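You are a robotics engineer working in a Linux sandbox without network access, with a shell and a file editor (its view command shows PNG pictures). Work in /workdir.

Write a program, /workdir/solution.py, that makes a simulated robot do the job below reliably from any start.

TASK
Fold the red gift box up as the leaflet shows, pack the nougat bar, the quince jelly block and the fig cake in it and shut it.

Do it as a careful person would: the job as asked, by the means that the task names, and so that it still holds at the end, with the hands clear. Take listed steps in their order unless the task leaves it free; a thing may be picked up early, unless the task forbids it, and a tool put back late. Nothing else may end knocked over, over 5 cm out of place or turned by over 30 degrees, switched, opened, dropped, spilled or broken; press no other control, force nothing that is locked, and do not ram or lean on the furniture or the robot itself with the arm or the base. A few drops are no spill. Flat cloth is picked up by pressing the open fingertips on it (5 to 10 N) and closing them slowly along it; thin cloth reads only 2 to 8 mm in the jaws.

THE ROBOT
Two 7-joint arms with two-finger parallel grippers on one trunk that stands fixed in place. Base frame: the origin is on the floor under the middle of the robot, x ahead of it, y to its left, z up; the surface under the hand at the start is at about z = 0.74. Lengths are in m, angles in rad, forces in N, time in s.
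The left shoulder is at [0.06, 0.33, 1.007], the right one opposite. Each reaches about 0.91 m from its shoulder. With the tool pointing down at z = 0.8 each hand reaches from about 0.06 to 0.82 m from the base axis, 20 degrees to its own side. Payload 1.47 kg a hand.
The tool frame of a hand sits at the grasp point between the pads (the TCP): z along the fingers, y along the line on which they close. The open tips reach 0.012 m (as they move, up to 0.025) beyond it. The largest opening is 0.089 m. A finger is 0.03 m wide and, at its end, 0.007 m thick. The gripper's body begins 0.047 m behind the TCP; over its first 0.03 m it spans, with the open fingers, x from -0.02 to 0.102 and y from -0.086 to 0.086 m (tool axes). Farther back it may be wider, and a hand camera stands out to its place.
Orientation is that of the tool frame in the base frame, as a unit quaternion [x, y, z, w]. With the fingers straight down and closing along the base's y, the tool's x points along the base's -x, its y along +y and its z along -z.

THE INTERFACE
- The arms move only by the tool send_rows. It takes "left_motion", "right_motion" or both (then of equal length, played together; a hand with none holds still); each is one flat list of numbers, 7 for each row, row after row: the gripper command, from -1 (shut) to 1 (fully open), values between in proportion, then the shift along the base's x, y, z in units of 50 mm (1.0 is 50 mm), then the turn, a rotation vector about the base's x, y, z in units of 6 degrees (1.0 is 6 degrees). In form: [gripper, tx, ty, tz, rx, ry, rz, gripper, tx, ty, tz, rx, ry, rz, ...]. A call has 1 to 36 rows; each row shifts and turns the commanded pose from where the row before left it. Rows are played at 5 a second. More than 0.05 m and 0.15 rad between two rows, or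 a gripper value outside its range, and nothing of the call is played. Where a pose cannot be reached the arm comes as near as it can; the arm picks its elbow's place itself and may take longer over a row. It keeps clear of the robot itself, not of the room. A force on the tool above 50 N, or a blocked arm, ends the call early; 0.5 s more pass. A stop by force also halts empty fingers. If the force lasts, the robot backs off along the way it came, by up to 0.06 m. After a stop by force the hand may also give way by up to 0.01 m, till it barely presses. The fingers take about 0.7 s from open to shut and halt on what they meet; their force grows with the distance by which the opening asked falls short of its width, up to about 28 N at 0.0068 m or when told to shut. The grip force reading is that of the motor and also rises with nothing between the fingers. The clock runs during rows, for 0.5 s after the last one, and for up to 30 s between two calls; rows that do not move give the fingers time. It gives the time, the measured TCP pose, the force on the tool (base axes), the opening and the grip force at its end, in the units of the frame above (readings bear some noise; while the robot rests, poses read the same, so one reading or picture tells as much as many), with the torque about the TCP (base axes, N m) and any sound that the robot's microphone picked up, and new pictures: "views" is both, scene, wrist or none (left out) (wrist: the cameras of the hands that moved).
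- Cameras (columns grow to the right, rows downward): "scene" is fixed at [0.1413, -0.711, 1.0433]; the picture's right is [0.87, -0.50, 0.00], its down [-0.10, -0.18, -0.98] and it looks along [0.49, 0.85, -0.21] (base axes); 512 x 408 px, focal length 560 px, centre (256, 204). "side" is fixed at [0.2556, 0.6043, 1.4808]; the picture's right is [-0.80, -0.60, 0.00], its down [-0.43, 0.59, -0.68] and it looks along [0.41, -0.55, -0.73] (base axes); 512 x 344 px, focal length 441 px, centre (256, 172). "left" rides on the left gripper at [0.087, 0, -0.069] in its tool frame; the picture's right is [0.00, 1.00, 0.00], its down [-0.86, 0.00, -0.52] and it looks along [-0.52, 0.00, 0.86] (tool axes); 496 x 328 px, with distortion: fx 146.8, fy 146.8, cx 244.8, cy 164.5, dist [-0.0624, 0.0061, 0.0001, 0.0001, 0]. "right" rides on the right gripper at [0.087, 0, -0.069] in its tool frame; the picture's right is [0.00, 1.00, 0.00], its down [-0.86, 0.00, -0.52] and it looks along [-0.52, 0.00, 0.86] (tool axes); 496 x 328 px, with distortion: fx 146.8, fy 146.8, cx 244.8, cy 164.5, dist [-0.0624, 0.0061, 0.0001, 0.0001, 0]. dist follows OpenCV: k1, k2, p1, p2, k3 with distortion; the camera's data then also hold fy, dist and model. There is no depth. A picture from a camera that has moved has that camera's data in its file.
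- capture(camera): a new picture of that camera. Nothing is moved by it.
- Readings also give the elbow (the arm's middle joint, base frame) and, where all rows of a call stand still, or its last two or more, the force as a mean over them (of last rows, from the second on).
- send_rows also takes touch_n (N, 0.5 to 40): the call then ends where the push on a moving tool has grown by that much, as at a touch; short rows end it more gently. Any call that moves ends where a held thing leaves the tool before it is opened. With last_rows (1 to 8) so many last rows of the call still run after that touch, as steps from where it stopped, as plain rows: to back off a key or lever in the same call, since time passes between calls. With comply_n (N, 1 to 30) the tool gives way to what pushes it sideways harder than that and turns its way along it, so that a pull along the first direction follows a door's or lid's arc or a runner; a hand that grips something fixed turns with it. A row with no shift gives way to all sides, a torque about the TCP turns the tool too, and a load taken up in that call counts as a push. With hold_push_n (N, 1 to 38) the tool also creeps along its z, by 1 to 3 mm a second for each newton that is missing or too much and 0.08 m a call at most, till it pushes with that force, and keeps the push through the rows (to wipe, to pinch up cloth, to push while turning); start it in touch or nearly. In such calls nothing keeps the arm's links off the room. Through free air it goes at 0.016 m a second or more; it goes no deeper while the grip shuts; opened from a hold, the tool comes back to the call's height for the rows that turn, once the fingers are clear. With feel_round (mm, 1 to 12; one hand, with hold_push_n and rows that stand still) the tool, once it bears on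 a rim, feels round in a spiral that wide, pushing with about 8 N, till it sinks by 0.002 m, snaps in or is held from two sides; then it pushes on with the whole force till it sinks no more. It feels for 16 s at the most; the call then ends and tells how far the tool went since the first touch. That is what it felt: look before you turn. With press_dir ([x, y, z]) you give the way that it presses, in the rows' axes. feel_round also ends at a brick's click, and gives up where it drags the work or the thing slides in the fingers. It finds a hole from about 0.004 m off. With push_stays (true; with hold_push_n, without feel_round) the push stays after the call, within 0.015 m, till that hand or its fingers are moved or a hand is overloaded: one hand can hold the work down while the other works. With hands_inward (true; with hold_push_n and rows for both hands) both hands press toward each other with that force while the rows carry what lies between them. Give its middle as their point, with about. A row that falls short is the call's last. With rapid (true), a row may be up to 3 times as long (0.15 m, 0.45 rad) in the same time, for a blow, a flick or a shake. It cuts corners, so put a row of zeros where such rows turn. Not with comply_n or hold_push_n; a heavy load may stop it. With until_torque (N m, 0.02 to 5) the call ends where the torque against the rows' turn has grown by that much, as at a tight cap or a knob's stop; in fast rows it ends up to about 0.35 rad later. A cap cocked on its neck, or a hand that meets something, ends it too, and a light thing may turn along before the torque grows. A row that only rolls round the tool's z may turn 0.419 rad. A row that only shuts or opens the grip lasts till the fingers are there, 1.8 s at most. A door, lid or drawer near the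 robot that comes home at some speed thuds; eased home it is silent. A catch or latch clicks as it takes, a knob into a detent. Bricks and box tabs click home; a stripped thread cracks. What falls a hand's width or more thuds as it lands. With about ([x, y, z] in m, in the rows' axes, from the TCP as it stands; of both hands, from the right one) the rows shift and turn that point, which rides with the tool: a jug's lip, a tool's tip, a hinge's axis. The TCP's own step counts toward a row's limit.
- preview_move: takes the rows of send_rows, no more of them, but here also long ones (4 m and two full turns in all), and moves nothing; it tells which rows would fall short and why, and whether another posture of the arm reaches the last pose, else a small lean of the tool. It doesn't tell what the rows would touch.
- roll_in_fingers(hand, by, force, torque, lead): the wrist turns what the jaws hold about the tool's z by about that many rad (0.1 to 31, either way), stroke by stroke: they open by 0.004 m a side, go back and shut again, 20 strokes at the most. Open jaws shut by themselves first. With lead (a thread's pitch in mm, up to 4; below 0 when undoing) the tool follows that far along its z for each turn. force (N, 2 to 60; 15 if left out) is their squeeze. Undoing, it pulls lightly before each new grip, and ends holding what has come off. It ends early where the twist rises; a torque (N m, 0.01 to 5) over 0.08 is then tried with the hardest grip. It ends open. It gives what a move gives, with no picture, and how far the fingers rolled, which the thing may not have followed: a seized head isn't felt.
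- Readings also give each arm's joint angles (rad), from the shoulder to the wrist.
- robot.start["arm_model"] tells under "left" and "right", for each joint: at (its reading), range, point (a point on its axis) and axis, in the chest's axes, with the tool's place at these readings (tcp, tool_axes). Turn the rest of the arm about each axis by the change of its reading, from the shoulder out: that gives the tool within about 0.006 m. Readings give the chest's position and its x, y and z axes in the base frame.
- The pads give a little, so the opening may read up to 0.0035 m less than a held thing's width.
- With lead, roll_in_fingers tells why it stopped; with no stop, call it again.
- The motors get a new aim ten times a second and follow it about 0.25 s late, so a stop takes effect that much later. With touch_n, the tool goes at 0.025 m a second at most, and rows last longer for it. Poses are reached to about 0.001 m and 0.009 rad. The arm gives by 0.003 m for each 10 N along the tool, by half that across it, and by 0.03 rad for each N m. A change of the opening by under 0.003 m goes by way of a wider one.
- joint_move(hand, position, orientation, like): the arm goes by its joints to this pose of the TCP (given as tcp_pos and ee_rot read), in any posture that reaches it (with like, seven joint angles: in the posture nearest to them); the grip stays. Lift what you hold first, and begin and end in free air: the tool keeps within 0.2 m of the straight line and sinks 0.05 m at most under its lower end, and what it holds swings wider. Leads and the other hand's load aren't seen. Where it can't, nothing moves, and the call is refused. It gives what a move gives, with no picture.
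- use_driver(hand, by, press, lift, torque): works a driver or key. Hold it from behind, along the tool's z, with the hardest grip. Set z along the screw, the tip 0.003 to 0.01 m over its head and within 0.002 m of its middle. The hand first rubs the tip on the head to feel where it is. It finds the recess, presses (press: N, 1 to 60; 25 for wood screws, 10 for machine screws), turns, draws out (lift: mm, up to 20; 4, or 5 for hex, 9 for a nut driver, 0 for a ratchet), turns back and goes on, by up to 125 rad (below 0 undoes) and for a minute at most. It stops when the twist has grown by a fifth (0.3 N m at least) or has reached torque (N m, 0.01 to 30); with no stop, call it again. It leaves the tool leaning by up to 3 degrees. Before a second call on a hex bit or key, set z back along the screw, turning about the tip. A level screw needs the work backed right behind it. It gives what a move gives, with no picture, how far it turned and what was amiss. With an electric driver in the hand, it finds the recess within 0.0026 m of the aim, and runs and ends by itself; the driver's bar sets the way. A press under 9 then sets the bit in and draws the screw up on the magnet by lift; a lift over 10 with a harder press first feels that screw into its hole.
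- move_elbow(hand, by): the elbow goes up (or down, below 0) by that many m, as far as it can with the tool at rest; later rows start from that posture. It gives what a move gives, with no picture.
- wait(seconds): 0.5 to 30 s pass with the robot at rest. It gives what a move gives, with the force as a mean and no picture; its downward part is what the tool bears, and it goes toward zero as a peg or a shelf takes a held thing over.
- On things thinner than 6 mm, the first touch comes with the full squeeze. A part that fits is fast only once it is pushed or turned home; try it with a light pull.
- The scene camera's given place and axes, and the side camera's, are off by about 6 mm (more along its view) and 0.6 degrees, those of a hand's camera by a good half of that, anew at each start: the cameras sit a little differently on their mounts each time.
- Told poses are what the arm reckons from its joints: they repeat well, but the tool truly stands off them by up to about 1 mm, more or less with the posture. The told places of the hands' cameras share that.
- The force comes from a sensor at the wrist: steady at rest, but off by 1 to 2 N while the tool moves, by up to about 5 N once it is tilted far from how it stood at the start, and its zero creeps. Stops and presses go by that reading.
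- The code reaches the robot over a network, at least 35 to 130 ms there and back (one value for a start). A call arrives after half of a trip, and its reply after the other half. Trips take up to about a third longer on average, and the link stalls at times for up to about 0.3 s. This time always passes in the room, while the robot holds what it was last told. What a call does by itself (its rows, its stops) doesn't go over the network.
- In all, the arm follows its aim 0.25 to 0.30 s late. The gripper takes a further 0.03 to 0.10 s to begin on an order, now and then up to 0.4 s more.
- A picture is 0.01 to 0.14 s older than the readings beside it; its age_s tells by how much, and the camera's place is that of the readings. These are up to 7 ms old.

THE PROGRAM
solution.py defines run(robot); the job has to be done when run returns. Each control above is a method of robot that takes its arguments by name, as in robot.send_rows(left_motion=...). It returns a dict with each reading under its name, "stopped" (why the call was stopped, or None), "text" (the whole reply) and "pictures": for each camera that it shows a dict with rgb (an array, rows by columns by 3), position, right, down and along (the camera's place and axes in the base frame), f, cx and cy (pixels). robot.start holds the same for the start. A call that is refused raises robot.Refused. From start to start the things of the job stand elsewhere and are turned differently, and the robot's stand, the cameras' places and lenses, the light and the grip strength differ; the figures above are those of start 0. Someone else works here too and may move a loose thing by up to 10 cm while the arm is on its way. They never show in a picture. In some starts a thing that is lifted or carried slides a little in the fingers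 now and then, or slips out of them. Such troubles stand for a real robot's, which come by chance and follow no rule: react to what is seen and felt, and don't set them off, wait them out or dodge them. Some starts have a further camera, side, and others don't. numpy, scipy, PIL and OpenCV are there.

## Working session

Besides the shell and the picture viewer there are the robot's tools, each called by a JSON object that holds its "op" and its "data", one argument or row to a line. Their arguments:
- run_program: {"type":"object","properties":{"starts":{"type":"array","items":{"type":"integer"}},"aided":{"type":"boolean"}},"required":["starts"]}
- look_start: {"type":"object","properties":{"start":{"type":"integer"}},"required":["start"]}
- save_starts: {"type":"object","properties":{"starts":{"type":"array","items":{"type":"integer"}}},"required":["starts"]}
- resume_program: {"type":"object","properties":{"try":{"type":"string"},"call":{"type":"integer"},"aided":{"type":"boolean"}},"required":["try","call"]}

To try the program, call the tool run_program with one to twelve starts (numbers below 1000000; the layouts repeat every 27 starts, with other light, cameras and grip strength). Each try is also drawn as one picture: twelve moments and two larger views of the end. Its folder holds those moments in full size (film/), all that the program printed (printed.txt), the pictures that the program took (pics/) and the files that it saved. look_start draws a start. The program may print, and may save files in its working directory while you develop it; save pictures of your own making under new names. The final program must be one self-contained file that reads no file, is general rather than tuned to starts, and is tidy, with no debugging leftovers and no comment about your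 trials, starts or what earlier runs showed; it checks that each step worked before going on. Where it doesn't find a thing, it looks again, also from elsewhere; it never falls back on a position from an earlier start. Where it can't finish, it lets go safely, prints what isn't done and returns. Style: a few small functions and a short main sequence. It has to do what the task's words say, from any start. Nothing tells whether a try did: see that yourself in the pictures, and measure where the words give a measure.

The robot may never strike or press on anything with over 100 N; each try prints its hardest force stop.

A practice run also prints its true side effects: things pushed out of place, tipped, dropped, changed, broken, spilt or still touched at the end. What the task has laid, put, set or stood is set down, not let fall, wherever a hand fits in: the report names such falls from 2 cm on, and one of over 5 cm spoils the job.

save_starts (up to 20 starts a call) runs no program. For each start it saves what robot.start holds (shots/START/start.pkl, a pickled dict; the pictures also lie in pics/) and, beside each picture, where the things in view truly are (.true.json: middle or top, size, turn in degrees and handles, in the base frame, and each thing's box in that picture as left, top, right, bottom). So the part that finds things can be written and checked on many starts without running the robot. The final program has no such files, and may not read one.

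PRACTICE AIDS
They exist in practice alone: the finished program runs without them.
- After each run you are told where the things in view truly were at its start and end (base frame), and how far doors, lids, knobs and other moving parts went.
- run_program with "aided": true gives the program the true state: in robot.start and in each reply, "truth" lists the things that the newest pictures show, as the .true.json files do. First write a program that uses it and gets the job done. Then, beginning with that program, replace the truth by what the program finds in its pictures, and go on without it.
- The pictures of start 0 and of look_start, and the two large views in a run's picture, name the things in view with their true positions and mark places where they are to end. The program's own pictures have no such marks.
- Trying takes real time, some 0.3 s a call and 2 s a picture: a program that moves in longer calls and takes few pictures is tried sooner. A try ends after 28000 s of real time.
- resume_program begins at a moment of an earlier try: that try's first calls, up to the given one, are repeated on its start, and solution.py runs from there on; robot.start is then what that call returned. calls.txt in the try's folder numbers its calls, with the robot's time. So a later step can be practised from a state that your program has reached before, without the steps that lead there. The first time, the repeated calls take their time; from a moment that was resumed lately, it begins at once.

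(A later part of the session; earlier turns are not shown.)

```bash
cd /workdir && cat src/see.py
```

```text
import cv2
from core import *

NAMES = {1: 'right', -1: 'left'}


def mirrored(half):
    return half + [(-x, y) for x, y in half[::-1]]


def panels():
    """Each panel of the blank: the panel it hangs on, a point of its crease, its outward direction and its outline."""
    found = {'base': (None, (0, 0), (0, 0), mirrored([(83.25, -46.5), (83.25, 46.5)])),
             'front wall': ('base', (0, -46.5), (0, -1), mirrored([(80, -46.5), (80, -108.7), (10, -108.7), (7, -101.6), (1, -98.7)])),
             'back wall': ('base', (0, 46.5), (0, 1), mirrored([(80, 46.5), (80, 109.4)])),
             'lid': ('back wall', (0, 109.4), (0, 1), mirrored([(72, 109.4), (72, 199)])),
             'tuck': ('lid', (0, 199), (0, 1), mirrored([(67.5, 199), (67.5, 237), (65, 246), (58.5, 252.5), (49.5, 255)]))}
    ear = np.array([(80, 49.5), (119, 49.5), (122, 53), (122, 91), (97, 106), (80, 106.5)])
    flaps = {'front ear': ('front wall', ear * [1, -1]), 'back ear': ('back wall', ear),
             'wing': ('lid', [(72, 112), (80, 113), (97, 120), (110, 130), (126, 149), (126, 171.5), (72, 192.5)]),
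             'outer wall': ('base', [(83.25, -47), (146.3, -47), (146.3, 47), (83.25, 47)]),
             'wall top': ('outer wall', [(146.3, -43.5), (153.1, -43.5), (153.1, 43.5), (146.3, 43.5)]),
             'inner wall': ('wall top', [(153.1, -43.3), (213, -40.5), (213, 40.5), (153.1, 43.3)])}
    for side, name in NAMES.items():
        for flap, (parent, outline) in flaps.items():
            outline = np.multiply(outline, [side, 1])
            found[f'{name} {flap}'] = (parent if parent in found else f'{name} {parent}', (outline[0, 0], 0), (side, 0), outline)
    return found


def rim(outline, step=4):
    corners = np.array(outline, float)
    sides = [np.linspace(a, b, int(np.hypot(*(b - a)) // step) + 1, endpoint=False) for a, b in zip(corners, np.roll(corners, -1, 0))]
    return np.pad(np.vstack(sides), [(0, 0), (0, 1)])


def normals(points):
    """The outward directions along a closed outline."""
    along = (np.roll(points, -1, 0) - np.roll(points, 1, 0)) * np.sign(cv2.contourArea(points.astype('f4'), True))
    return along[:, ::-1] * [1, -1] / (np.linalg.norm(along, axis=1, keepdims=True) + 1e-9)


PANELS = panels()
CREASES = list(PANELS)[1:]
RIMS = [rim(panel[3]) for panel in PANELS.values()]
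OUTWARD = [normals(points[:, :2]) for points in RIMS]


def placed(state):
    """Turn and shift of every panel's middle plane; a state is x, y, yaw and the angle of every crease."""
    turn = np.eye(3)
    turn[:2, :2] = spin(state[2])
    found = {'base': (turn, np.array([*state[:2], TABLE + CARD / 2]))}
    for name, a in zip(CREASES, np.radians(state[3:])):
        parent, point, (x, y), _ = PANELS[name]
        k = np.array([[0, 0, -x], [0, 0, -y], [x, y, 0]])
        fold, point = np.eye(3) + np.sin(a) * k + (1 - np.cos(a)) * k @ k, np.array([*point, 0])
        turn, shift = found[parent]
        found[name] = turn @ fold, shift + turn @ (point - fold @ point)
    return list(found.values())


def block(x, y, z):
    return [(a, b, c) for a in x for b in y for c in z]


HOUSING = np.array(block((76, 113), (-15, 15), (-62, -100)))


def gripper_parts(gap):
    """Rough convex hulls of a gripper, in its tool frame."""
    parts = [block((-16, 16), (s * gap / 2, s * (gap / 2 + 9)), [tip_reach(gap)]) + block((-16, 16), (s * gap / 2, s * (gap / 2 + 14)), [-18])
             for s in (1, -1)]
    parts += [block((-16, 16), (0, s * (gap / 2 + 17)), [-20]) + block((-16, 16), (0, s * (gap / 3 + 60)), (-45, -70)) for s in (1, -1)]
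    parts += [block((-24, 24), (-55, 55), [-47]) + block((-47, 40), (-50, 50), (-100, -330))]
    share = np.linspace(0, 1, 7)[:, None, None, None]
    return [(share * part + (1 - share) * part[:, None]).reshape(-1, 3) for part in map(np.array, parts)]


class View:
    """A picture of a hand's camera, with the pixels marked that the grippers hide."""

    def __init__(self, hand):
        picture = hand.rig.robot.capture(camera=hand.name)['pictures'][hand.name]
        self.name, self.lens, self.mount, self.wood = hand.name, picture, hand.mount, hand.wood
        self.place = np.array(picture['position']) * 1000
        self.axes = np.array([picture[k] for k in ('right', 'down', 'along')])
        self.rgb = picture['rgb'].astype('f4')
        self.chroma = self.rgb @ np.float32([1, -2, 1])
        self.red = cv2.blur(self.chroma, (2, 2)) / (cv2.blur(self.rgb.sum(2), (2, 2)) + 30)
        hidden = np.zeros(self.red.shape, 'u1')
        for each in hand, hand.other:
            pose = each.measured()
            for part in gripper_parts(each.read('finger_gap') * 1000) + [HOUSING] * (each is not hand):
                part = pose[:3] + attitude(pose).apply(part)
                part = part[(part - self.place) @ self.axes[2] > 0.25 * np.linalg.norm(part - self.place, axis=1)]
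                if len(part):
                    cv2.fillConvexPoly(hidden, cv2.convexHull(self.pixels(part).astype('i4')), 1)
        self.clear = 1 - cv2.dilate(hidden, np.ones((11, 11), 'u1'))

    def pixels(self, points):
        q = (points - self.place) @ self.axes.T - self.mount[:3]
        q = q + np.cross(np.radians(self.mount[3:]), q)
        q = q[..., :2] / np.maximum(q[..., 2:], np.linalg.norm(q, axis=-1, keepdims=True) / 5)
        r2, (k1, k2, *_) = (q * q).sum(-1, keepdims=True), self.lens['dist']
        return q * (1 + k1 * r2 + k2 * r2 * r2) * [self.lens['f'], self.lens['fy']] + [self.lens['cx'], self.lens['cy']]

    def faces(self, planes):
        """Pixels of the rims of all panels, each on the face of the card that bounds it in the picture."""
        found = []
        for points, out, (turn, shift) in zip(RIMS, OUTWARD, planes):
            eye = (self.place - shift) @ turn
            face = np.sign(eye[2]) * np.where(((eye - points)[:, :2] * out).sum(1) > 0, -0.5, 1)
            found.append((points + np.outer(face, [0, 0, CARD / 2])) @ turn.T + shift)
        return self.pixels(np.vstack(found))

    def cover(self, planes):
        rims = np.split(self.faces(planes), np.cumsum([len(points) for points in RIMS])[:-1])
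        mask = np.zeros(self.red.shape, 'u1')
        for points in rims:
            cv2.fillPoly(mask, [np.round(points * 8).astype('i4')], 1, shift=3)
        return mask, rims

    def edges(self, planes, reach):
        """For the rim points on the box's outline: their numbers, their normals, and where red ends in the picture."""
        mask, rims = self.cover(planes)
        points, out = np.vstack(rims), np.vstack([normals(points) for points in rims])
        along = out[:, ::-1] * [-1, 1]

        def across(image, offsets, aside=0):
            return sample(image, (points + aside * along)[:, None] + out[:, None] * np.array(offsets)[:, None])

        t = np.arange(-reach - 1, reach + 1.1, 0.5)
        fall = sum(across(self.chroma, t - 1, k) - across(self.chroma, t + 1, k) for k in (-1, 0, 1))
        fits = (across(self.red, t - 2) > 0.17) & (across(self.red, t + 2) < 0.15) & (across(self.clear, t) > 0)
        score = (fall * fits * np.exp(-t * t / reach ** 2))[:, 1:-1] * ((fall[:, 1:-1] >= fall[:, :-2]) & (fall[:, 1:-1] > fall[:, 2:]))
        due = (across(mask, [2, 3.5, 5]).max(1) == 0) & (across(mask, [-1.5, -3]).min(1) > 0) & (across(self.clear, [-3, 3]).min(1) > 0)
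        index = np.flatnonzero(due & (score.max(1) > 0))
        best = score[index].argmax(1) + 1
        a, b, c = (fall[index, best + k] for k in (-1, 0, 1))
        return index, out[index], points[index] + out[index] * (t[best] + 0.25 * (a - c) / (a - 2 * b + c))[:, None], due.sum()


def sample(image, pixels):
    pixels = pixels.astype('f4')
    return cv2.remap(image, pixels[..., 0], pixels[..., 1], cv2.INTER_LINEAR)


def fit(views, state, spread, mounts=None):
    """Lays the box's outline on the red edges. Given mounts, also learns how each camera sits on its hand.
    Returns the state and the share of the outline that was found."""
    cameras = list(mounts or {})
    prior = np.concatenate([state, [0], *[np.zeros(6) for _ in cameras]])
    spread = np.concatenate([spread, [0.3], *[[3, 3, 3, 0.4, 0.4, 0.4] for _ in cameras]])
    n, p = len(state), prior.copy()

    def misses(p, matches):
        planes = placed(p[:n])
        for k, name in enumerate(cameras):
            mounts[name][:] = p[n + 1 + 6 * k:][:6]
        return np.concatenate([((view.faces(planes)[index] - seen) * out).sum(1) + p[n] for view, (index, out, seen, _) in zip(views, matches)])

    for reach in 12, 10, 7, 5, 3, 3, 2:
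        matches = [view.edges(placed(p[:n]), reach) for view in views]
        miss = misses(p, matches)
        slope = np.array([(misses(p + step, matches) - miss) * 100 for step in np.diag(spread / 100)]).T
        step = np.zeros(len(p))
        for _ in range(5):
            weight = 1 / (1 + ((miss + slope @ step) * 4 / reach) ** 2) ** 2 / max(reach / 3, 1) ** 2
            step = -np.linalg.solve(slope.T * weight @ slope + np.eye(len(p)), slope.T * weight @ miss + (p - prior) / spread)
        p += step * spread
    return p[:n], np.sum(np.abs(misses(p, matches)) < 1) / max(sum(match[3] for match in matches), 30)


def search(views, state, far, swing):
    """The place, within far and swing of the state's, where most of the box falls on red."""
    inside = [points[::6] * 0.85 + points.mean(0) * 0.15 for points in RIMS]
    cloud = np.vstack([points @ turn.T + shift for points, (turn, shift) in zip(inside, placed(np.r_[0, 0, 0, state[3:]]))])
    maps = [cv2.blur(np.where(view.clear, (view.red > 0.17) - 0.6, 0).astype('f4'), (5, 5)) for view in views]
    state = state.copy()
    for far, swing, step in (far, swing, 18), (18, 9, 4):
        shifts = np.mgrid[-far:far + 1:step, -far:far + 1:step, 0:1].reshape(3, -1).T + [*state[:2], 0]
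        yaws = state[2] + np.arange(-swing, swing + 1, step / 2)
        scores = [sum(sample(image, view.pixels(shifts[:, None] + np.c_[cloud[:, :2] @ spin(yaw).T, cloud[:, 2]])).sum(1)
                      for view, image in zip(views, maps)) for yaw in yaws]
        k, m = np.unravel_index(np.argmax(scores), np.shape(scores))
        state[:3] = *shifts[m, :2], yaws[k]
    return state


def survey(rig, height=200):
    """Views of the whole table from both hands, each looking four ways."""
    for hand in rig.hands:
        hand.jump(ROOM.of(hand).pose([200, 480, height + 40]), POSTURE)
    views = []
    for (y, x, z), turn in ((150, 520, 15), 0), ((190, 560, -5), 90), ((170, 580, -5), 180), ((130, 560, -15), 270):
        rig.both([[ROOM.of(hand).pose([y, x, height + z], turn=turn) for hand in rig.hands]], rest=1)
        views += map(View, rig.hands)
    return views


def likeliest(views, state, index):
    """The angle of one crease at which the box covers the most red and the least else."""
    votes = [view.clear * ((view.red > 0.17) - 0.5) for view in views]

    def score(angle):
        planes = placed(np.r_[state[:index], angle, state[index + 1:]])
        return sum((view.cover(planes)[0] * vote).sum() for view, vote in zip(views, votes))

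    return max(range(0, 121, 10), key=score)


class Box:
    """What is known of the box: where it lies and how far each crease is folded."""

    def __init__(self, rig, views):
        self.doubt, self.unchecked = np.full(len(CREASES), 0.3), []
        self.state = search(views[:2] + views[-2:], np.r_[540, 20, 0, np.zeros(len(CREASES))], 220, 180)
        self.state, share = fit(views, self.state, np.r_[10, 10, 5, self.doubt / 30], {hand.name: hand.mount for hand in rig.hands})
        if share < 0.5:
            raise Unfinished('finding the flat box')

    def __getitem__(self, crease):
        return self.state[3 + CREASES.index(crease)]

    def expect(self, crease, angle, doubt=4, check=True):
        """Notes where a step should have left a crease, for the next look to check."""
        k = CREASES.index(crease)
        self.state[3 + k], self.doubt[k] = angle, doubt
        self.unchecked += [3 + k] * check

    @property
    def place(self):
        return self.state[:3].copy()

    def away(self, place):
        return np.linalg.norm((self.place - place) * [1, 1, 2])

    def of(self, hand):
        return Frame(*self.place, hand.side)

    def raised(self):
        points = np.vstack([points[::3] @ turn.T + shift for points, (turn, shift) in zip(RIMS, placed(self.state))])
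        return points[points[:, 2] > TABLE + 25]

    def measure(self, *hands):
        """Brings the state up to date from where the hands are; returns how far the box has moved."""
        views, spread, before = [View(hand) for hand in hands], np.r_[6, 6, 4, self.doubt], self.place
        found = fit(views, self.state, spread)
        while self.unchecked:
            index, state = self.unchecked.pop(0), self.state.copy()
            state[index] = likeliest(views, found[0], index)
            if abs(state[index] - found[0][index]) > 12:
                other = fit(views, state, spread)
                if other[1] > found[1] + 0.04:
                    found, self.state = other, state
        if found[1] < 0.6:
            found = max(found, fit(views, search(views, self.state, 126, 36), spread), key=lambda pair: pair[1])
        (self.state, self.share), self.views = found, views
        return self.away(before)

    def look(self, hand, at=(170, -10, 190), lean=10, turn=270):
        for _ in range(3):
            hand.go(self.of(hand).pose(at, (lean, 0), turn), gap=OPEN, rest=2)
            if self.measure(hand) < 30:
                break
```

```bash
cd /workdir && cat src/steps.py
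```

```text
from top import *

PAD = 15.0
FINGER = 5.0
HALF_X, HALF_Y = 83.25, 46.5
WALL = 62.5
OUT, BACK, FRONT = np.array([1, 0]), np.array([0, 1]), np.array([0, -1])


class Edge:
    """The upright plane across a crease: r runs outward along `out` from the box's middle, z up."""
    gap = OPEN

    def __init__(self, hand, box, out, along=0.0):
        self.hand, self.frame, self.out = hand, box.of(hand), out
        self.base = np.abs(out[::-1]) * along
        self.turn = 0 if out[0] else 270
        self.sign = 1 if out[1] < 0 else -1

    def at(self, gap, finger=1, back=0.0):
        return 0, self.sign * finger * (gap / 2 + back), tip_reach(gap)

    def pose(self, r, z, lean=3, gap=OPEN, finger=1, back=0.0):
        """Puts the tip's edge of the outer (1) or inner (-1) finger on r, z."""
        return self.frame.pose([*(self.base + self.out * r), z], self.out * lean, self.turn, self.at(gap, finger, back))

    def where(self, gap=OPEN, finger=1):
        q = self.hand.where(self.frame, self.at(gap, finger))
        return np.array([q[:2] @ self.out, q[2]])

    def vector(self, r, z):
        return self.frame.axes @ [*(self.out * r), z]


class Blade(Edge):
    """The same plane, worked with the flat side of the shut fingers."""
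    gap = 0

    def pose(self, r, z, lean=0):
        return self.frame.pose([*(self.base + self.out * r), z], self.out * lean, 270, self.at())

    def at(self, *_):
        return -PAD, 0, TIP


def hold(hand, box, spot, lean, turn=0, force=30):
    """Pins the card to the table with the shut fingertips."""
    frame = box.of(hand)
    down = attitude(frame.pose([0, 0, 0], lean, turn)).as_matrix()[2]
    low = CARD + PAD * abs(down[0]) + FINGER * abs(down[1])
    hand.fly(frame.pose([*spot, 130], lean, turn), frame.pose([*spot, low + 5], lean, turn), gap=0)
    if not hand.touch(frame.pose([*spot, low - 5], lean, turn), 3, 1.5):
        return False
    press = dict(hold_push_n=force, push_stays=True, press_dir=[0, 0, -1])
    hand.go(rest=4, **press)
    for _ in range(2):
        side = hand.read('wrist_force') * [1, 1, 0]
        if np.linalg.norm(side) > 3:
            hand.go(hand.shifted(side / 2.2), step=1.5, rest=1, **press)
    return hand.read('wrist_force')[2] > force / 2


def pry(edge, end, length, top, force=10):
    """Lifts a flat flap by friction on its rim, far enough that it stays off the table."""
    hand = edge.hand
    hand.fly(edge.pose(end + 7, 150), edge.pose(end + 7, 5), gap=edge.gap)
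    hand.touch(edge.pose(end + 7, -2))
    z = edge.where()[1] + 0.3
    hand.go(edge.pose(end + 5, z))
    if not hand.touch(edge.pose(end - 7, z), 1.5):
        return False

    def push(angle):
        return dict(hold_push_n=force, push_stays=True, press_dir=list(edge.vector(-cd(angle), -sd(angle))))

    hand.go(rest=4, **push(4))
    for a, b in (0, 12), (12, 30), (30, top):
        arc = [edge.vector(length * (cd(k) - cd(a)), length * (sd(k) - sd(a))) for k in np.linspace(a, b, 6)[1:]]
        hand.go(*map(hand.shifted, arc), **push((a + b) / 2))
    r, z = edge.where()
    hand.go(edge.pose(r + 14, z - 6), edge.pose(end + 8, z - 16), step=5)
    hand.sync()
    return True


def swing(edge, hinge, tip, angles, **options):
    """Swings a raised rim about the crease with the pad; tip is the rim's place at rest, from the crease."""
    radius, first = np.hypot(*tip), np.degrees(np.arctan2(tip[1], tip[0]))

    def pose(a):
        r = radius - np.interp(a, [first, first + 15, first + 40], [0, 4, 11])
        under = np.interp(a, [first, 50, 90], [tip[1] - 3, 7, 17])
        return edge.pose(hinge + r * cd(a), r * sd(a) - under)

    return edge.hand.go(*map(pose, angles), step=15, **options)


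def wall_pose(edge, a, lean=3, gap=OPEN):
    """The outer fingertip on the outside of a long wall that stands at the angle a."""
    if a <= 90:
        return edge.pose(HALF_Y + WALL * cd(a) + 1.5 * sd(a), max(3, WALL * sd(a) - 14.5), lean, gap)
    return edge.pose(HALF_Y + 48 * cd(a) + 1.5 * sd(a), 1.5 + 48 * sd(a) - 1.5 * cd(a), lean, gap)


def overfold(edge, lean, gap, most=154):
    """Presses a long wall far past upright and keeps it there, so that it springs back to upright."""
    hand = edge.hand
    hand.go(*[wall_pose(edge, a, lean, gap) for a in np.linspace(136, most, 4)], step=2)
    hand.rig.wait(20)


def fold_front(edge):
    hand = edge.hand
    hand.fly(edge.pose(118, 70), edge.pose(113, 3))
    hand.go(*[wall_pose(edge, a) for a in np.linspace(20, 132, 14)], step=10)
    overfold(edge, 3, OPEN)
    hand.go(*[wall_pose(edge, a) for a in np.linspace(140, 76, 8)], step=10)
    hand.go(hand.shifted(edge.vector(10, 0)))
    hand.rise(200)


def fold_back(edge, tuck=15):
    hand = edge.hand
    tip = np.array([152.5 + 56 * cd(tuck) + 1.5 * sd(tuck), 1.5 + 56 * sd(tuck) - 1.5 * cd(tuck)])
    hand.fly(edge.pose(262, 200), edge.pose(262, 3))
    swing(edge, HALF_Y, tip, np.linspace(np.degrees(np.arctan2(tip[1], tip[0])), 134, 26))
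    start = edge.where()
    hand.go(edge.pose(*start, 35))
    hand.follow([(edge.pose(*start, 35, gap), gap) for gap in np.linspace(OPEN, 0, 10)])
    hand.go(wall_pose(edge, 130, 30, 0), step=10)
    overfold(edge, 30, 0, 152)
    hand.go(wall_pose(edge, 130, 30, 0), edge.pose(*start, 35, 0), step=10)
    hand.go(*[edge.pose(HALF_Y + 185 * cd(a), 185 * sd(a), np.interp(a, [70, 135], [10, 35]), 0) for a in range(130, 59, -10)], step=15)
    hand.rise(280)


PINCH = [(-4, 14.5, 37), (6, 14.5, 37), (12, 8.5, 31), (16, 5.5, 28), (20, 4.5, 23), (23, 3, 19), (25, 3, 15.5)]


class Flap:
    """A side flap of a standing panel; face is the way along y that the panel's outside looks."""
    lean = 60

    def __init__(self, hand, box, hinge, face, height):
        self.hand, self.frame, self.hinge, self.face, self.height = hand, box.of(hand), np.array(hinge), face, height
        self.away = np.r_[self.frame.axes @ [70, 0, 30], 0, 0, 0]

    def behind(self, a, radius, clear):
        return self.hinge + radius * np.array([cd(a), -self.face * sd(a)]) + clear * np.array([sd(a), self.face * cd(a)])

    def low(self, a, clear=1.5):
        """The lower corner of the shut fingers on the flap."""
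        face, yaw = self.face, max(a - 35, 0) * (self.face > 0)
        return self.frame.pose([*self.behind(a, 34, clear), self.height - 24], spin(-yaw) @ (self.lean, 0),
                               90 + face * 25 + yaw, (-PAD, -face * FINGER, TIP))

    def high(self, a, radius, gap=0, clear=1.5):
        """The upper corner of the inner finger on the flap."""
        at = PAD, -self.face * (gap / 2 + FINGER * np.interp(a, [60, 90], [1, 0])), tip_reach(gap)
        return self.frame.pose([*self.behind(a, radius, clear), self.height], (self.lean, 0), 90, at)

    def astride(self, depth, outside, gap):
        return self.frame.pose([*(self.hinge + [-depth, self.face * outside]), self.height], (self.lean, 0), 90,
                               (PAD, self.face * gap / 2, tip_reach(gap)))

    def approach(self, start):
        self.hand.fly(start + self.away + [0, 0, 80, 0, 0, 0], start + self.away, start, gap=0)

    def pinch(self, a, radius, tight):
        """Presses the half-folded flap nearly flat on its panel, so that it springs back to a right angle."""
        hand, stages = self.hand, [k for k in PINCH if k[2] >= tight + 3] + [(25, 3, tight)]
        hand.follow([(self.high(a, radius, gap), gap) for gap in np.linspace(0, PINCH[0][2], 5)[1:]])
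        hand.go(self.astride(*stages[0]), self.astride(*stages[1]), step=5)
        hand.follow([(self.astride(*k), k[2]) for k in stages[1:]])
        hand.rig.wait(12)
        LOG('pinch', hand.read('finger_gap') * 1000, hand.read('grasp_force'), hand.read('wrist_force'))
        hand.follow([(self.astride(depth, 3, gap), gap) for depth, _, gap in stages[:1:-1]])
        hand.go(self.astride(-25, 3, hand.gap), step=6)
        hand.go(hand.pose + self.away)


def fold_ear(hand, box, face):
    """Pushing low down keeps the wall from leaning over, which would jam the ear on the floor."""
    ear = Flap(hand, box, (80, face * HALF_Y), face, 35)
    ear.approach(ear.low(0, 22))
    hand.go(*map(ear.low, range(0, 71 if face > 0 else 61, 10)), ear.high(70, 24), step=5)
    ear.pinch(70, 24, 12)


def fold_wing(hand, box, lid):
    wing = Flap(hand, box, (72, 44.5 - 38 * sd(lid + 2)), 1, 102)
    wing.approach(wing.high(0, 42, 0, 26))
    hand.go(*[wing.high(a, 42 - a / 16) for a in range(0, 81, 10)], step=5)
    wing.pinch(80, 37, 17.5)


def raise_wall(blade):
    """Swings the side wall up against the ears and irons the narrow top flat, so that both its creases will fold."""
    hand = blade.hand

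    def arc(radius, a, lean=0, under=0):
        return blade.pose(HALF_X + radius * cd(a), radius * sd(a) - under, lean)

    hand.fly(blade.pose(226, 100), blade.pose(226, 12), gap=0)
    hand.go(blade.pose(222, 4), blade.pose(210, 4), step=8)
    hand.go(*[arc(np.interp(a, [10, 40, 100], [127, 122, 112]), a, 0, np.interp(a, [10, 60, 100], [16, 12, 0]))
              for a in range(10, 101, 10)], step=8)
    hand.go(arc(112, 70, 10), arc(112, 45, 25), arc(105, 35, 32), arc(79, 36, 32), step=15)
    hand.go(*[arc(79, a, (88 - a) * 0.6) for a in range(40, 89, 8)], step=5)
    for k in (78, 77), (72, 73), (67, 69), (66, 61):
        hand.go(blade.pose(*k), step=2)
    hand.go(blade.pose(68, 75), blade.pose(110, 100), blade.pose(150, 120), blade.pose(160, 160), step=12)


DOWN = dict(press_dir=[0, 0, -1])


def clamp(hand, box, place, wide=56):
    """Takes the front wall between the pads, draws the box to the place and bears down on it there."""
    def pose(y, z):
        return box.of(hand).pose([26, y, z], (33, -3), 270)

    hand.fly(pose(-54, 130), pose(-54, 42), gap=wide)
    hand.follow([(pose(-48.5 - gap / 10, 42), gap) for gap in np.linspace(wide, 0, 9)])
    hand.go(rest=2)
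    if not 1 < hand.read('finger_gap') * 1000 < 5:
        return unclamp(hand)
    box.state[:3] = place
    hand.go(pose(-48.5, 42), step=6, turn=2)
    hand.go(rest=4, hold_push_n=16, push_stays=True, **DOWN)
    return True


def unclamp(hand):
    hand.sync()
    hand.go(gap=30, rest=3)
    hand.rise(170)


ROLL = [(150, 80, 60), (62, 76, 60), (38, 66, 60)]
CLINCH = [(39, 58, 56), (40, 52, 53), (42, 46, 49), (44.5, 41, 45), (47, 37, 41.5), (50, 34, 38), (53, 31, 34.5),
          (56, 28.5, 31), (59, 26.5, 27.5), (62, 25, 24), (65, 24, 20.5), (68, 24, 17.5), (71, 24, 14.5), (73, 24, 11.5)]


def roll_wall(hand, box):
    """Rolls the inner half of the side wall over the ears; the pads guide its tab while the palm presses it home."""
    frame = box.of(hand)

    def inner(x, z, gap):
        return frame.pose([x, 3, z], (0, -30), 0, (PAD, gap / 2, tip_reach(gap)))

    hand.fly(inner(170, 150, 60), inner(*ROLL[0]), gap=60)
    hand.go(*[inner(*k) for k in ROLL[1:]], step=5)
    hand.follow([(inner(*k), k[2]) for k in CLINCH])
    hand.go(inner(73.5, 10, 11.5), step=3)
    hand.go(inner(80, 10, 0), gap=0, rest=1)
    for gap in 0, 8, 13:
        hand.go(gap=gap, rest=2)
        hand.go(rest=5, hold_push_n=22, push_stays=True, **DOWN)
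    hand.go(inner(70, 12, 20), gap=20, rest=1)
    hand.go(inner(70, 100, 20), step=15)


def steady(hand, box, force=28):
    """Bears down on the top of the side wall with one fingertip, clear of the lid's way."""
    frame = box.of(hand)

    def pose(z):
        return frame.pose([81, -14, z], (30, 0), 0, (0, 10, tip_reach(20)))

    hand.fly(pose(110) + np.r_[frame.axes @ [30, 0, 0], 0, 0, 0], pose(72), gap=20)
    met = hand.touch(pose(60), 3, 1.5)
    hand.go(rest=5, hold_push_n=force, push_stays=True, **DOWN)
    return met


def lid_chain(back, lid, tuck):
    """Side view: the tuck flap's crease, and the directions in which lid and flap run."""
    a = np.cumsum([back - 90, lid, tuck])
    runs = np.c_[-sd(a), cd(a)]
    return np.array([HALF_Y, CARD / 2]) + [62.9, 89.6] @ runs[:2], runs[1], runs[2]


def fold_tuck(hand, box, back, lid, tuck, most=125):
    """Takes the tuck flap by its side edge with a level hand and rolls it about its crease."""
    frame = box.of(hand)

    def pose(angle, x=54):
        corner, _, run = lid_chain(back, lid, angle)
        return frame.pose([x, *(corner + 31 * run)], (90, 0), 360 - back - lid - angle)

    hand.fly(pose(tuck, 150), pose(tuck), gap=36)
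    hand.go(gap=0, rest=3)
    LOG('tuck grip', hand.read('finger_gap') * 1000)
    hand.go(*map(pose, np.linspace(tuck, most, 25)[1:]), turn=6)
    hand.rig.wait(15)
    hand.go(*map(pose, np.linspace(most, 76, 9)[1:]), turn=6)
    hand.go(gap=16, rest=2)
    hand.go(pose(76, 150), step=15)


CLOSING = [(30, 78, 40), (38, 98, 40), (48, 108, 40), (58, 109, 40), (68, 104, 36)]


def shut(hand, box, back, lid, tuck, wide=60):
    """One fingertip lowers the lid while the other keeps the tuck flap bent, until the flap is behind the front wall."""
    frame = box.of(hand)

    def astride(back, lid, tuck, reach):
        corner, up, run = lid_chain(back, lid, tuck)
        front = corner + reach * run + spin(-90) @ run * CARD / 2
        corner = corner + spin(-90) @ up * CARD / 2 - front
        rear = corner - up * (corner @ up + np.sqrt(wide ** 2 - corner @ corner + (corner @ up) ** 2))
        return frame.pose([8, *(front + rear / 2)], (0, np.degrees(np.arctan2(-rear[1], rear[0]))), 270, (0, 0, tip_reach(wide)))

    def on_lid(angle, radius, lean=0, gap=wide):
        corner, up, _ = lid_chain(90, angle, 0)
        return frame.pose([8, *(corner - (89.6 - radius) * up + spin(-90) @ up * CARD / 2)], (0, lean), 270, (0, -gap / 2, tip_reach(gap)))

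    first = astride(back, lid - 3, tuck - 12, 40)
    hand.fly(*[first + np.r_[frame.axes @ d, 0, 0, 0] for d in ([130, 0, 50], [50, 5, 25], [0, 5, 12])], gap=OPEN)
    hand.go(first)
    hand.go(gap=wide, rest=2)
    PEEK(hand, 'astride')
    way = np.array([(back, lid - 3, tuck - 12, 40)] + [(91, *k) for k in CLOSING])
    for a, b in zip(way, way[1:]):
        hand.go(*[astride(*k) for k in np.linspace(a, b, 5)[1:]], step=6)
        PEEK(hand, b)
    for k in (72, 52), (80, 62), (86, 68), (90, 70):
        hand.go(on_lid(*k), step=4)
        PEEK(hand, k)
    hand.go(rest=5, hold_push_n=12, push_stays=True, **DOWN)
    PEEK(hand, 'pressed')
    hand.rig.wait(15)
    PEEK(hand, 'held')
    hand.rise(170)
    PEEK(hand, 'up')
```

```bash
cd /workdir && cat src/top.py src/main.py
```

```text
from see import *

SWEET_HIGH = 16.0
SWEETS = {'nougat bar': (105, 30), 'quince jelly block': (56, 38), 'fig cake': (56, 40)}
COLOUR = {'nougat bar': (0, -1.5, 3), 'quince jelly block': (0, 2, -2), 'fig cake': (-3, 3, 0)}
SIDE_SHOWN = {'nougat bar': 0, 'quince jelly block': SWEET_HIGH, 'fig cake': SWEET_HIGH}


class Top:
    """The views merged into one picture from above, of the plane at height z; colours are relative to the table's."""

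    def __init__(self, views, middle, half, step, z=SWEET_HIGH / 2):
        self.views, self.step, self.corner = views, step, np.subtract(middle, half)
        self.xy = np.dstack(np.mgrid[0:2 * half[0]:step, 0:2 * half[1]:step]) + self.corner
        layers = []
        for view in views:
            pixels = view.pixels(np.dstack([self.xy, np.full(self.xy.shape[:2], TABLE + z)]))
            layers.append(np.ma.array(np.log(sample(view.rgb, pixels) + 8) - view.wood, mask=np.dstack([sample(view.clear, pixels) == 0] * 3)))
        merged = np.ma.median(np.ma.stack(layers), 0)
        self.log, self.seen = merged.filled(-2).astype('f4'), ~np.ma.getmaskarray(merged)[..., 0]
        self.warm, self.yellow = np.moveaxis(-np.diff(self.log), 2, 0)

    def paint(self, shapes, margin=0):
        mask = np.ones(self.xy.shape[:2], 'u1')
        for shape in shapes:
            cv2.fillPoly(mask, [np.round((shape - self.corner)[:, ::-1] / self.step).astype('i4')], 0)
        return cv2.distanceTransform(mask, cv2.DIST_L2, 5) * self.step <= margin

    def mean(self, image, yaw, size, at=(0, 0)):
        """The image's mean over a rectangle that is turned by yaw, for every place."""
        n = int((np.hypot(*size) / 2 + np.hypot(*at)) / self.step) + 1
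        inside = np.abs(np.dstack(np.mgrid[-n:n + 1, -n:n + 1]) * self.step @ spin(yaw) - at) - np.divide(size, 2)
        kernel = np.clip(0.5 - inside / self.step, 0, 1).prod(2)
        return cv2.filter2D(image.astype('f4'), -1, kernel / kernel.sum(), borderType=cv2.BORDER_REPLICATE)


def outline_contrast(views, name, places):
    """For each place, how sharply the sweet's colour ends at the four sides of a sweet that would lie there."""
    corners = rectangle(np.zeros(3), SWEETS[name])
    points = np.vstack([np.linspace(a, b, 10)[1:-1] for a, b in zip(corners, np.roll(corners, -1, 0))]) @ [1, 1j]
    turn = np.exp(1j * np.radians(places[:, 2:]))
    points, out = places[:, :2] @ [[1], [1j]] + turn * points, turn * np.repeat([1, -1j, -1, 1j], 8)
    total, count = 0, 0
    for view in views:
        near = ((view.place[:2] @ [1, 1j] - points) / out).real > 0
        z = TABLE + SWEET_HIGH - near * SIDE_SHOWN[name]
        step = out * max(2, np.linalg.norm(view.place - [*places[0, :2], TABLE]) / 90)
        inner, outer = (view.pixels(np.dstack([p.real, p.imag, z])) for p in (points - step, points + step))
        change = (np.log(sample(view.rgb, inner) + 15) - np.log(sample(view.rgb, outer) + 15)) @ COLOUR[name]
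        clear = sample(view.clear, outer)
        total, count = total + (np.tanh(change) * clear).reshape(-1, 4, 8).sum(2), count + clear.reshape(-1, 4, 8).sum(2)
    sides = (total + 0.3) / (count + 1.5)
    return (sides.mean(1) + sides.min(1)) / 2


def sharpen(views, name, place):
    for far, swing in (8, 40), (3, 10), (1, 3):
        places = place + np.mgrid[-4:5, -4:5, -4:5].reshape(3, -1).T * [far, far, swing] / 4
        scores = outline_contrast(views, name, places)
        place = places[scores.argmax()]
    return scores.max(), place


def find_sweet(top, name):
    """Picks out patches of the sweet's colour and size; returns x, y and the bearing of the best outlined one, or None."""
    size, found = np.array(SWEETS[name]), [(0.22, None)]
    like = top.seen & {'nougat bar': (np.abs(top.warm + 0.03) < 0.25) & (top.yellow < -0.08) & (top.log[..., 2] > -0.3),
                       'quince jelly block': (top.yellow > 0.25) & (top.warm < 0.4), 'fig cake': top.warm < -0.18}[name]
    yaws = np.arange(0, 180, 15)
    patches = np.array([1.6 * top.mean(like, yaw, size) - 1.2 * top.mean(like, yaw, size + 20) for yaw in yaws])
    for _ in range(12):
        k, i, j = np.unravel_index(patches.argmax(), patches.shape)
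        if patches[k, i, j] < 0.3:
            break
        contrast, place = sharpen(top.views, name, np.r_[top.xy[i, j], yaws[k]])
        found.append((contrast * patches[k, i, j], place))
        patches[:, np.linalg.norm(top.xy - top.xy[i, j], axis=2) < 45] = 0
    top.found = sorted(found, key=lambda pair: -pair[0])
    return max(found, key=lambda pair: pair[0])[1]


def rectangle(place, size):
    return np.array([(1, 1), (1, -1), (-1, -1), (-1, 1)]) * np.divide(size, 2) @ spin(place[2]).T + place[:2]


def footprint(place):
    return [np.array(panel[3]) @ spin(place[2]).T + place[:2] for panel in PANELS.values()]


def shoulder(side):
    return np.array([60, -330 * side])


class Table:
    """What lies on the table round the flat blank, and where there is room."""

    def __init__(self, views, blank):
        top = Top(views, blank[:2], (320, 320), 4)
        ring = top.paint(footprint(blank), 50) & ~top.paint(footprint(blank), 10)
        for name in NAMES.values():
            own = [view for view in views if view.name == name]
            seen = Top(own, blank[:2], (320, 320), 4)
            own[0].wood += np.median(seen.log[ring & seen.seen], 0)
        self.top = top = Top(views, (610, 0), (290, 540), 2)
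        self.blank = top.paint(footprint(blank), 8)
        self.sweets = {name: find_sweet(top, name) for name in SWEETS}
        light = top.log[..., 1] - cv2.medianBlur(np.clip(top.log[..., 1] * 50 + 150, 0, 255).astype('u1'), 25) / 50 + 3
        bare = (np.abs(cv2.blur(top.warm, (3, 3))) < 0.09) & (np.abs(cv2.blur(top.yellow, (3, 3))) < 0.13) & (light > -0.3)
        bare |= self.blank | top.paint(self.shapes(), 12)
        parts = cv2.connectedComponents(cv2.morphologyEx(bare.astype('u1'), cv2.MORPH_OPEN, np.ones((9, 9), 'u1')))[1]
        self.bare = parts == np.median(parts[self.blank])
        self.front = top.corner[0] + top.step * np.median(self.bare.argmax(0)[self.blank.any(0)])
        # The lid points away from the robot, and the end of the tuck flap is just within one hand's reach.
        self.work_place = np.array([max(470, self.front + 70), np.copysign(np.clip(abs(blank[1]), 70, 100), blank[1]), -90])

    def shapes(self, but=None):
        return [rectangle(place, SWEETS[name]) for name, place in self.sweets.items() if name != but and place is not None]

    def rims(self, but):
        return np.vstack([np.zeros((0, 2))] + [rim(shape)[:, :2] for shape in self.shapes(but)])

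    def cluttered(self, points):
        return 1 - sample(self.bare.astype('f4'), ((points - self.top.corner) / self.top.step)[None, :, ::-1]).mean()

    def spot(self, name, views):
        """Finds a sweet again near the place where it was."""
        place = find_sweet(Top(views, self.sweets[name][:2], (170, 170), 2), name)
        self.sweets[name] = place
        return place

    def seek(self, rig, name):
        """Makes sure that a place is known for the sweet, if need be from a new survey."""
        for height in 280, 320:
            if self.sweets[name] is None:
                for hand in rig.hands:
                    hand.rise(height)
                self.sweets[name] = find_sweet(Top(survey(rig, height), (610, 0), (290, 540), 2), name)
        if self.sweets[name] is None:
            raise Unfinished(f'finding the {name}')
        return self.sweets[name]

    def route(self, start, goal):
        """Places along which the blank slides: across, then round, and so far in that the nearer finger stays on the table."""
        yaws = np.linspace(start[2], goal[2], int(abs(goal[2] - start[2])) // 3 + 2)
        turning = [(max(goal[0], self.front + 6 + 150 * abs(sd(65.5 - abs(wrap(yaw, 180))))), goal[1], yaw) for yaw in yaws]
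        return np.vstack([np.linspace(start, turning[0], 8), turning])

    def lane(self, start, goal):
        """What the blank sweeps on its way to the goal, and where fingers come down beside it there."""
        shapes = [shape for place in self.route(start, goal) for shape in footprint(place) + [rectangle(place, (290, 130))]]
        shapes += [rectangle((*(goal[:2] + spin(goal[2]) @ at), goal[2]), size)
                   for at, size in (((0, -15), (520, 50)), ((0, 70), (110, 420)))]
        return self.top.paint(shapes, 14)

    def room(self, name, lane, side):
        """The nearest spot for a sweet that is off the lane and within easy reach."""
        top, place, size = self.top, self.sweets[name], np.array(SWEETS[name])
        taken = lane | ~self.bare | top.paint(self.shapes(name), 22) | (top.xy[..., 0] < 430)
        near = np.linalg.norm(top.xy - place[:2], axis=2) + 3 * np.maximum(np.linalg.norm(top.xy - shoulder(side), axis=2) - 620, 0)
        near[np.linalg.norm(top.xy - shoulder(side), axis=2) > 690] = np.inf
        spots = []
        for yaw in 0, 45, 90, 135:
            cost = near + 1e5 * top.mean(taken, yaw, size + 8) + 600 * top.mean(taken, yaw, size + 40)
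            spots.append((cost.min(), *top.xy.reshape(-1, 2)[cost.argmin()], yaw))
        return np.array(min(spots)[1:])
from carry import *


def make_room(rig, box, table):
    """Moves the sweets out of the way and slides the blank to where both hands can work on it."""
    def parked():
        lane = table.lane(box.place, goal)
        for name in SWEETS:
            place = table.seek(rig, name)
            if (lane & table.top.paint([rectangle(place, SWEETS[name])])).any():
                hand = rig.nearest(place - box.place)
                shift(hand, box, table, name, table.room(name, lane, hand.side))
                return False
        return True

    def slid():
        insist('clearing a space for the box', parked, 10)
        slide(rig, box, table, goal)
        return box.away(goal) < 12

    box.state[2] = wrap(box.state[2] + 90) - 90
    goal = table.work_place
    LOG('front', table.front, goal)
    insist('sliding the box into reach', slid, 7)


def pin(hand, box, spot, lean):
    def pinned():
        hand.rise(130)
        held = hold(hand, box, spot, (lean, 0))
        box.look(hand.other, (120, 60, 180), 0)
        return held and np.linalg.norm(hand.where(box.of(hand))[:2] - spot) < 20

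    insist('holding the box down', pinned)


def lift(hand, box, crease, plane, rim, look):
    """Pries a flat flap up, so that a finger can get behind it."""
    def lifted():
        pry(plane(), *rim)
        hand.rise(110)
        box.expect(crease, 15, 8)
        box.look(hand, *look)
        return box[crease] > 9

    insist(f'lifting the {crease}', lifted, 4)


def fold_long_walls(rig, box, table):
    hand = rig.nearest(table.work_place)
    holder = hand.other

    def front_stands():
        fold_front(Edge(hand, box, FRONT, 35))
        box.expect('front wall', 82)
        pin(holder, box, (122, 0), 47)
        return box['front wall'] > 70

    def back_stands():
        fold_back(Edge(hand, box, BACK, 10), box['tuck'])
        box.expect('back wall', 86)
        box.expect('lid', 8, 4, False)
        box.look(hand, (180, 20, 250))
        return box['back wall'] > 72

    holder.go(box.of(holder).pose([150, -20, 170], (10, 0), 0))
    pin(holder, box, (10, 30), 38)
    lift(hand, box, 'tuck', lambda: Edge(hand, box, BACK, 20), (255, 56, 52), ((110, 130, 160), 0))
    lift(hand, box, 'front wall', lambda: Edge(hand, box, FRONT, 32), (108.7, 62, 50, 11), ((110, -20, 160), 0))
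    insist('folding the front wall up', front_stands)
    insist('folding the back wall up', back_stands)
    holder.rise(150)


def clamp_by(hand, box, table):
    def clamped():
        box.look(hand, (170, -50, 200))
        return clamp(hand, box, table.work_place - [15, 0, 0])

    insist('holding the box by its front wall', clamped)
    box.expect('front wall', 87, 2, False)
    box.look(hand.other)


def release(hand, box):
    unclamp(hand)
    hand.go(box.of(hand).pose([190, -60, 200], (10, 0), 270))


def fold_ears(hand, box):
    def folded():
        fold_ear(hand, box, face)
        box.expect(ear, 93)
        box.look(hand, (170, 0, 120), 60, 90)
        return box[ear] > 70

    hand.go(box.of(hand).pose([200, -30, 200], (20, 0), 90))
    for face, ear in (-1, f'{hand.name} front ear'), (1, f'{hand.name} back ear'):
        insist(f'folding the {ear} in', folded)
    hand.go(box.of(hand).pose([200, -30, 200], (20, 0), 90), box.of(hand).pose([170, -10, 190], (10, 0), 270))


def fold_side(hand, box):
    def locked():
        clicks = hand.rig.clicks
        roll_wall(hand, box)
        for crease in 'wall top', 'inner wall':
            box.expect(f'{hand.name} {crease}', 90, 1, False)
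        box.expect(f'{hand.name} outer wall', 90, 1, hand.rig.clicks == clicks)
        hand.go(box.of(hand).pose([190, -40, 200], (10, 0), 0))
        box.look(hand)
        return box[f'{hand.name} outer wall'] > 80

    lift(hand, box, f'{hand.name} inner wall', lambda: Blade(hand, box, OUT, -15), (215, 66, 52), ())
    raise_wall(Blade(hand, box, OUT, -15))
    insist(f'locking the {hand.name} side wall', locked)


def fold_sides(rig, box, table):
    """All four ears go in before a side is locked, as a locked side leaves the long walls no play."""
    hand = rig.nearest(table.work_place)
    clamp_by(hand.other, box, table)
    fold_ears(hand, box)
    release(hand.other, box)
    clamp_by(hand, box, table)
    fold_ears(hand.other, box)
    fold_side(hand.other, box)
    release(hand, box)
    clamp_by(hand.other, box, table)
    fold_side(hand, box)
    release(hand.other, box)


def pack_sweets(rig, box, table):
    for name in SWEETS:
        insist(f'packing the {name}', lambda: pack(rig, box, table, name), 7)


def steady_by(hand, box):
    def steadied():
        hand.rise(150)
        hand.go(box.of(hand).pose([200, -60, 200], (10, 0), 0))
        met = steady(hand, box)
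        box.look(hand.other, (190, -10, 170), 55, 90)
        return met and np.linalg.norm(hand.where(box.of(hand))[:2] - [89, -14]) < 8

    insist('holding the box down', steadied)


def fold_lid_flaps(rig, box, table):
    """The tuck flap comes first, as folded wings would be in the way of the hand that bends it."""
    hand = rig.nearest(table.work_place).other

    def tuck_folded():
        hand.go(box.of(hand).pose([200, -10, 200], (50, 0), 150), box.of(hand).pose([200, 20, 200], (30, 0), 250))
        fold_tuck(hand, box, box['back wall'], box['lid'], box['tuck'])
        box.expect('tuck', 74, 6)
        hand.go(box.of(hand).pose([200, -10, 200], (50, 0), 150))
        box.look(hand, (190, -10, 170), 55, 90)
        return box['tuck'] > 55

    def wing_folded():
        fold_wing(hand, box, box['lid'])
        box.expect(f'{hand.name} wing', 90)
        box.look(hand, (190, -10, 170), 55, 90)
        return box[f'{hand.name} wing'] > 75

    steady_by(hand.other, box)
    insist('folding the tuck flap', tuck_folded)
    insist(f'folding the {hand.name} wing', wing_folded)
    hand = hand.other
    hand.rise(150)
    hand.go(box.of(hand).pose([200, -60, 200], (10, 0), 0))
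    steady_by(hand.other, box)
    insist(f'folding the {hand.name} wing', wing_folded)


def close(rig, box, table):
    hand = rig.nearest(table.work_place)
    hand.go(box.of(hand).pose([200, -10, 220], (30, 0), 90), box.of(hand).pose([190, 0, 230], (10, 0), 270))
    shut(hand, box, box['back wall'], box['lid'], box['tuck'])
    hand.other.rise(170)
    box.expect('lid', 90)
    box.expect('tuck', 88, 1, False)
    box.look(hand)


STAGES = make_room, fold_long_walls, fold_sides, pack_sweets, fold_lid_flaps, close


def run(robot):
    rig = Rig(robot)
    try:
        views = survey(rig)
        box = Box(rig, views)
        table = Table(views, box.place)
        for stage in STAGES:
            stage(rig, box, table)
    except Unfinished as step:
        print(f'Not done: {step} and all that follows it.')
```

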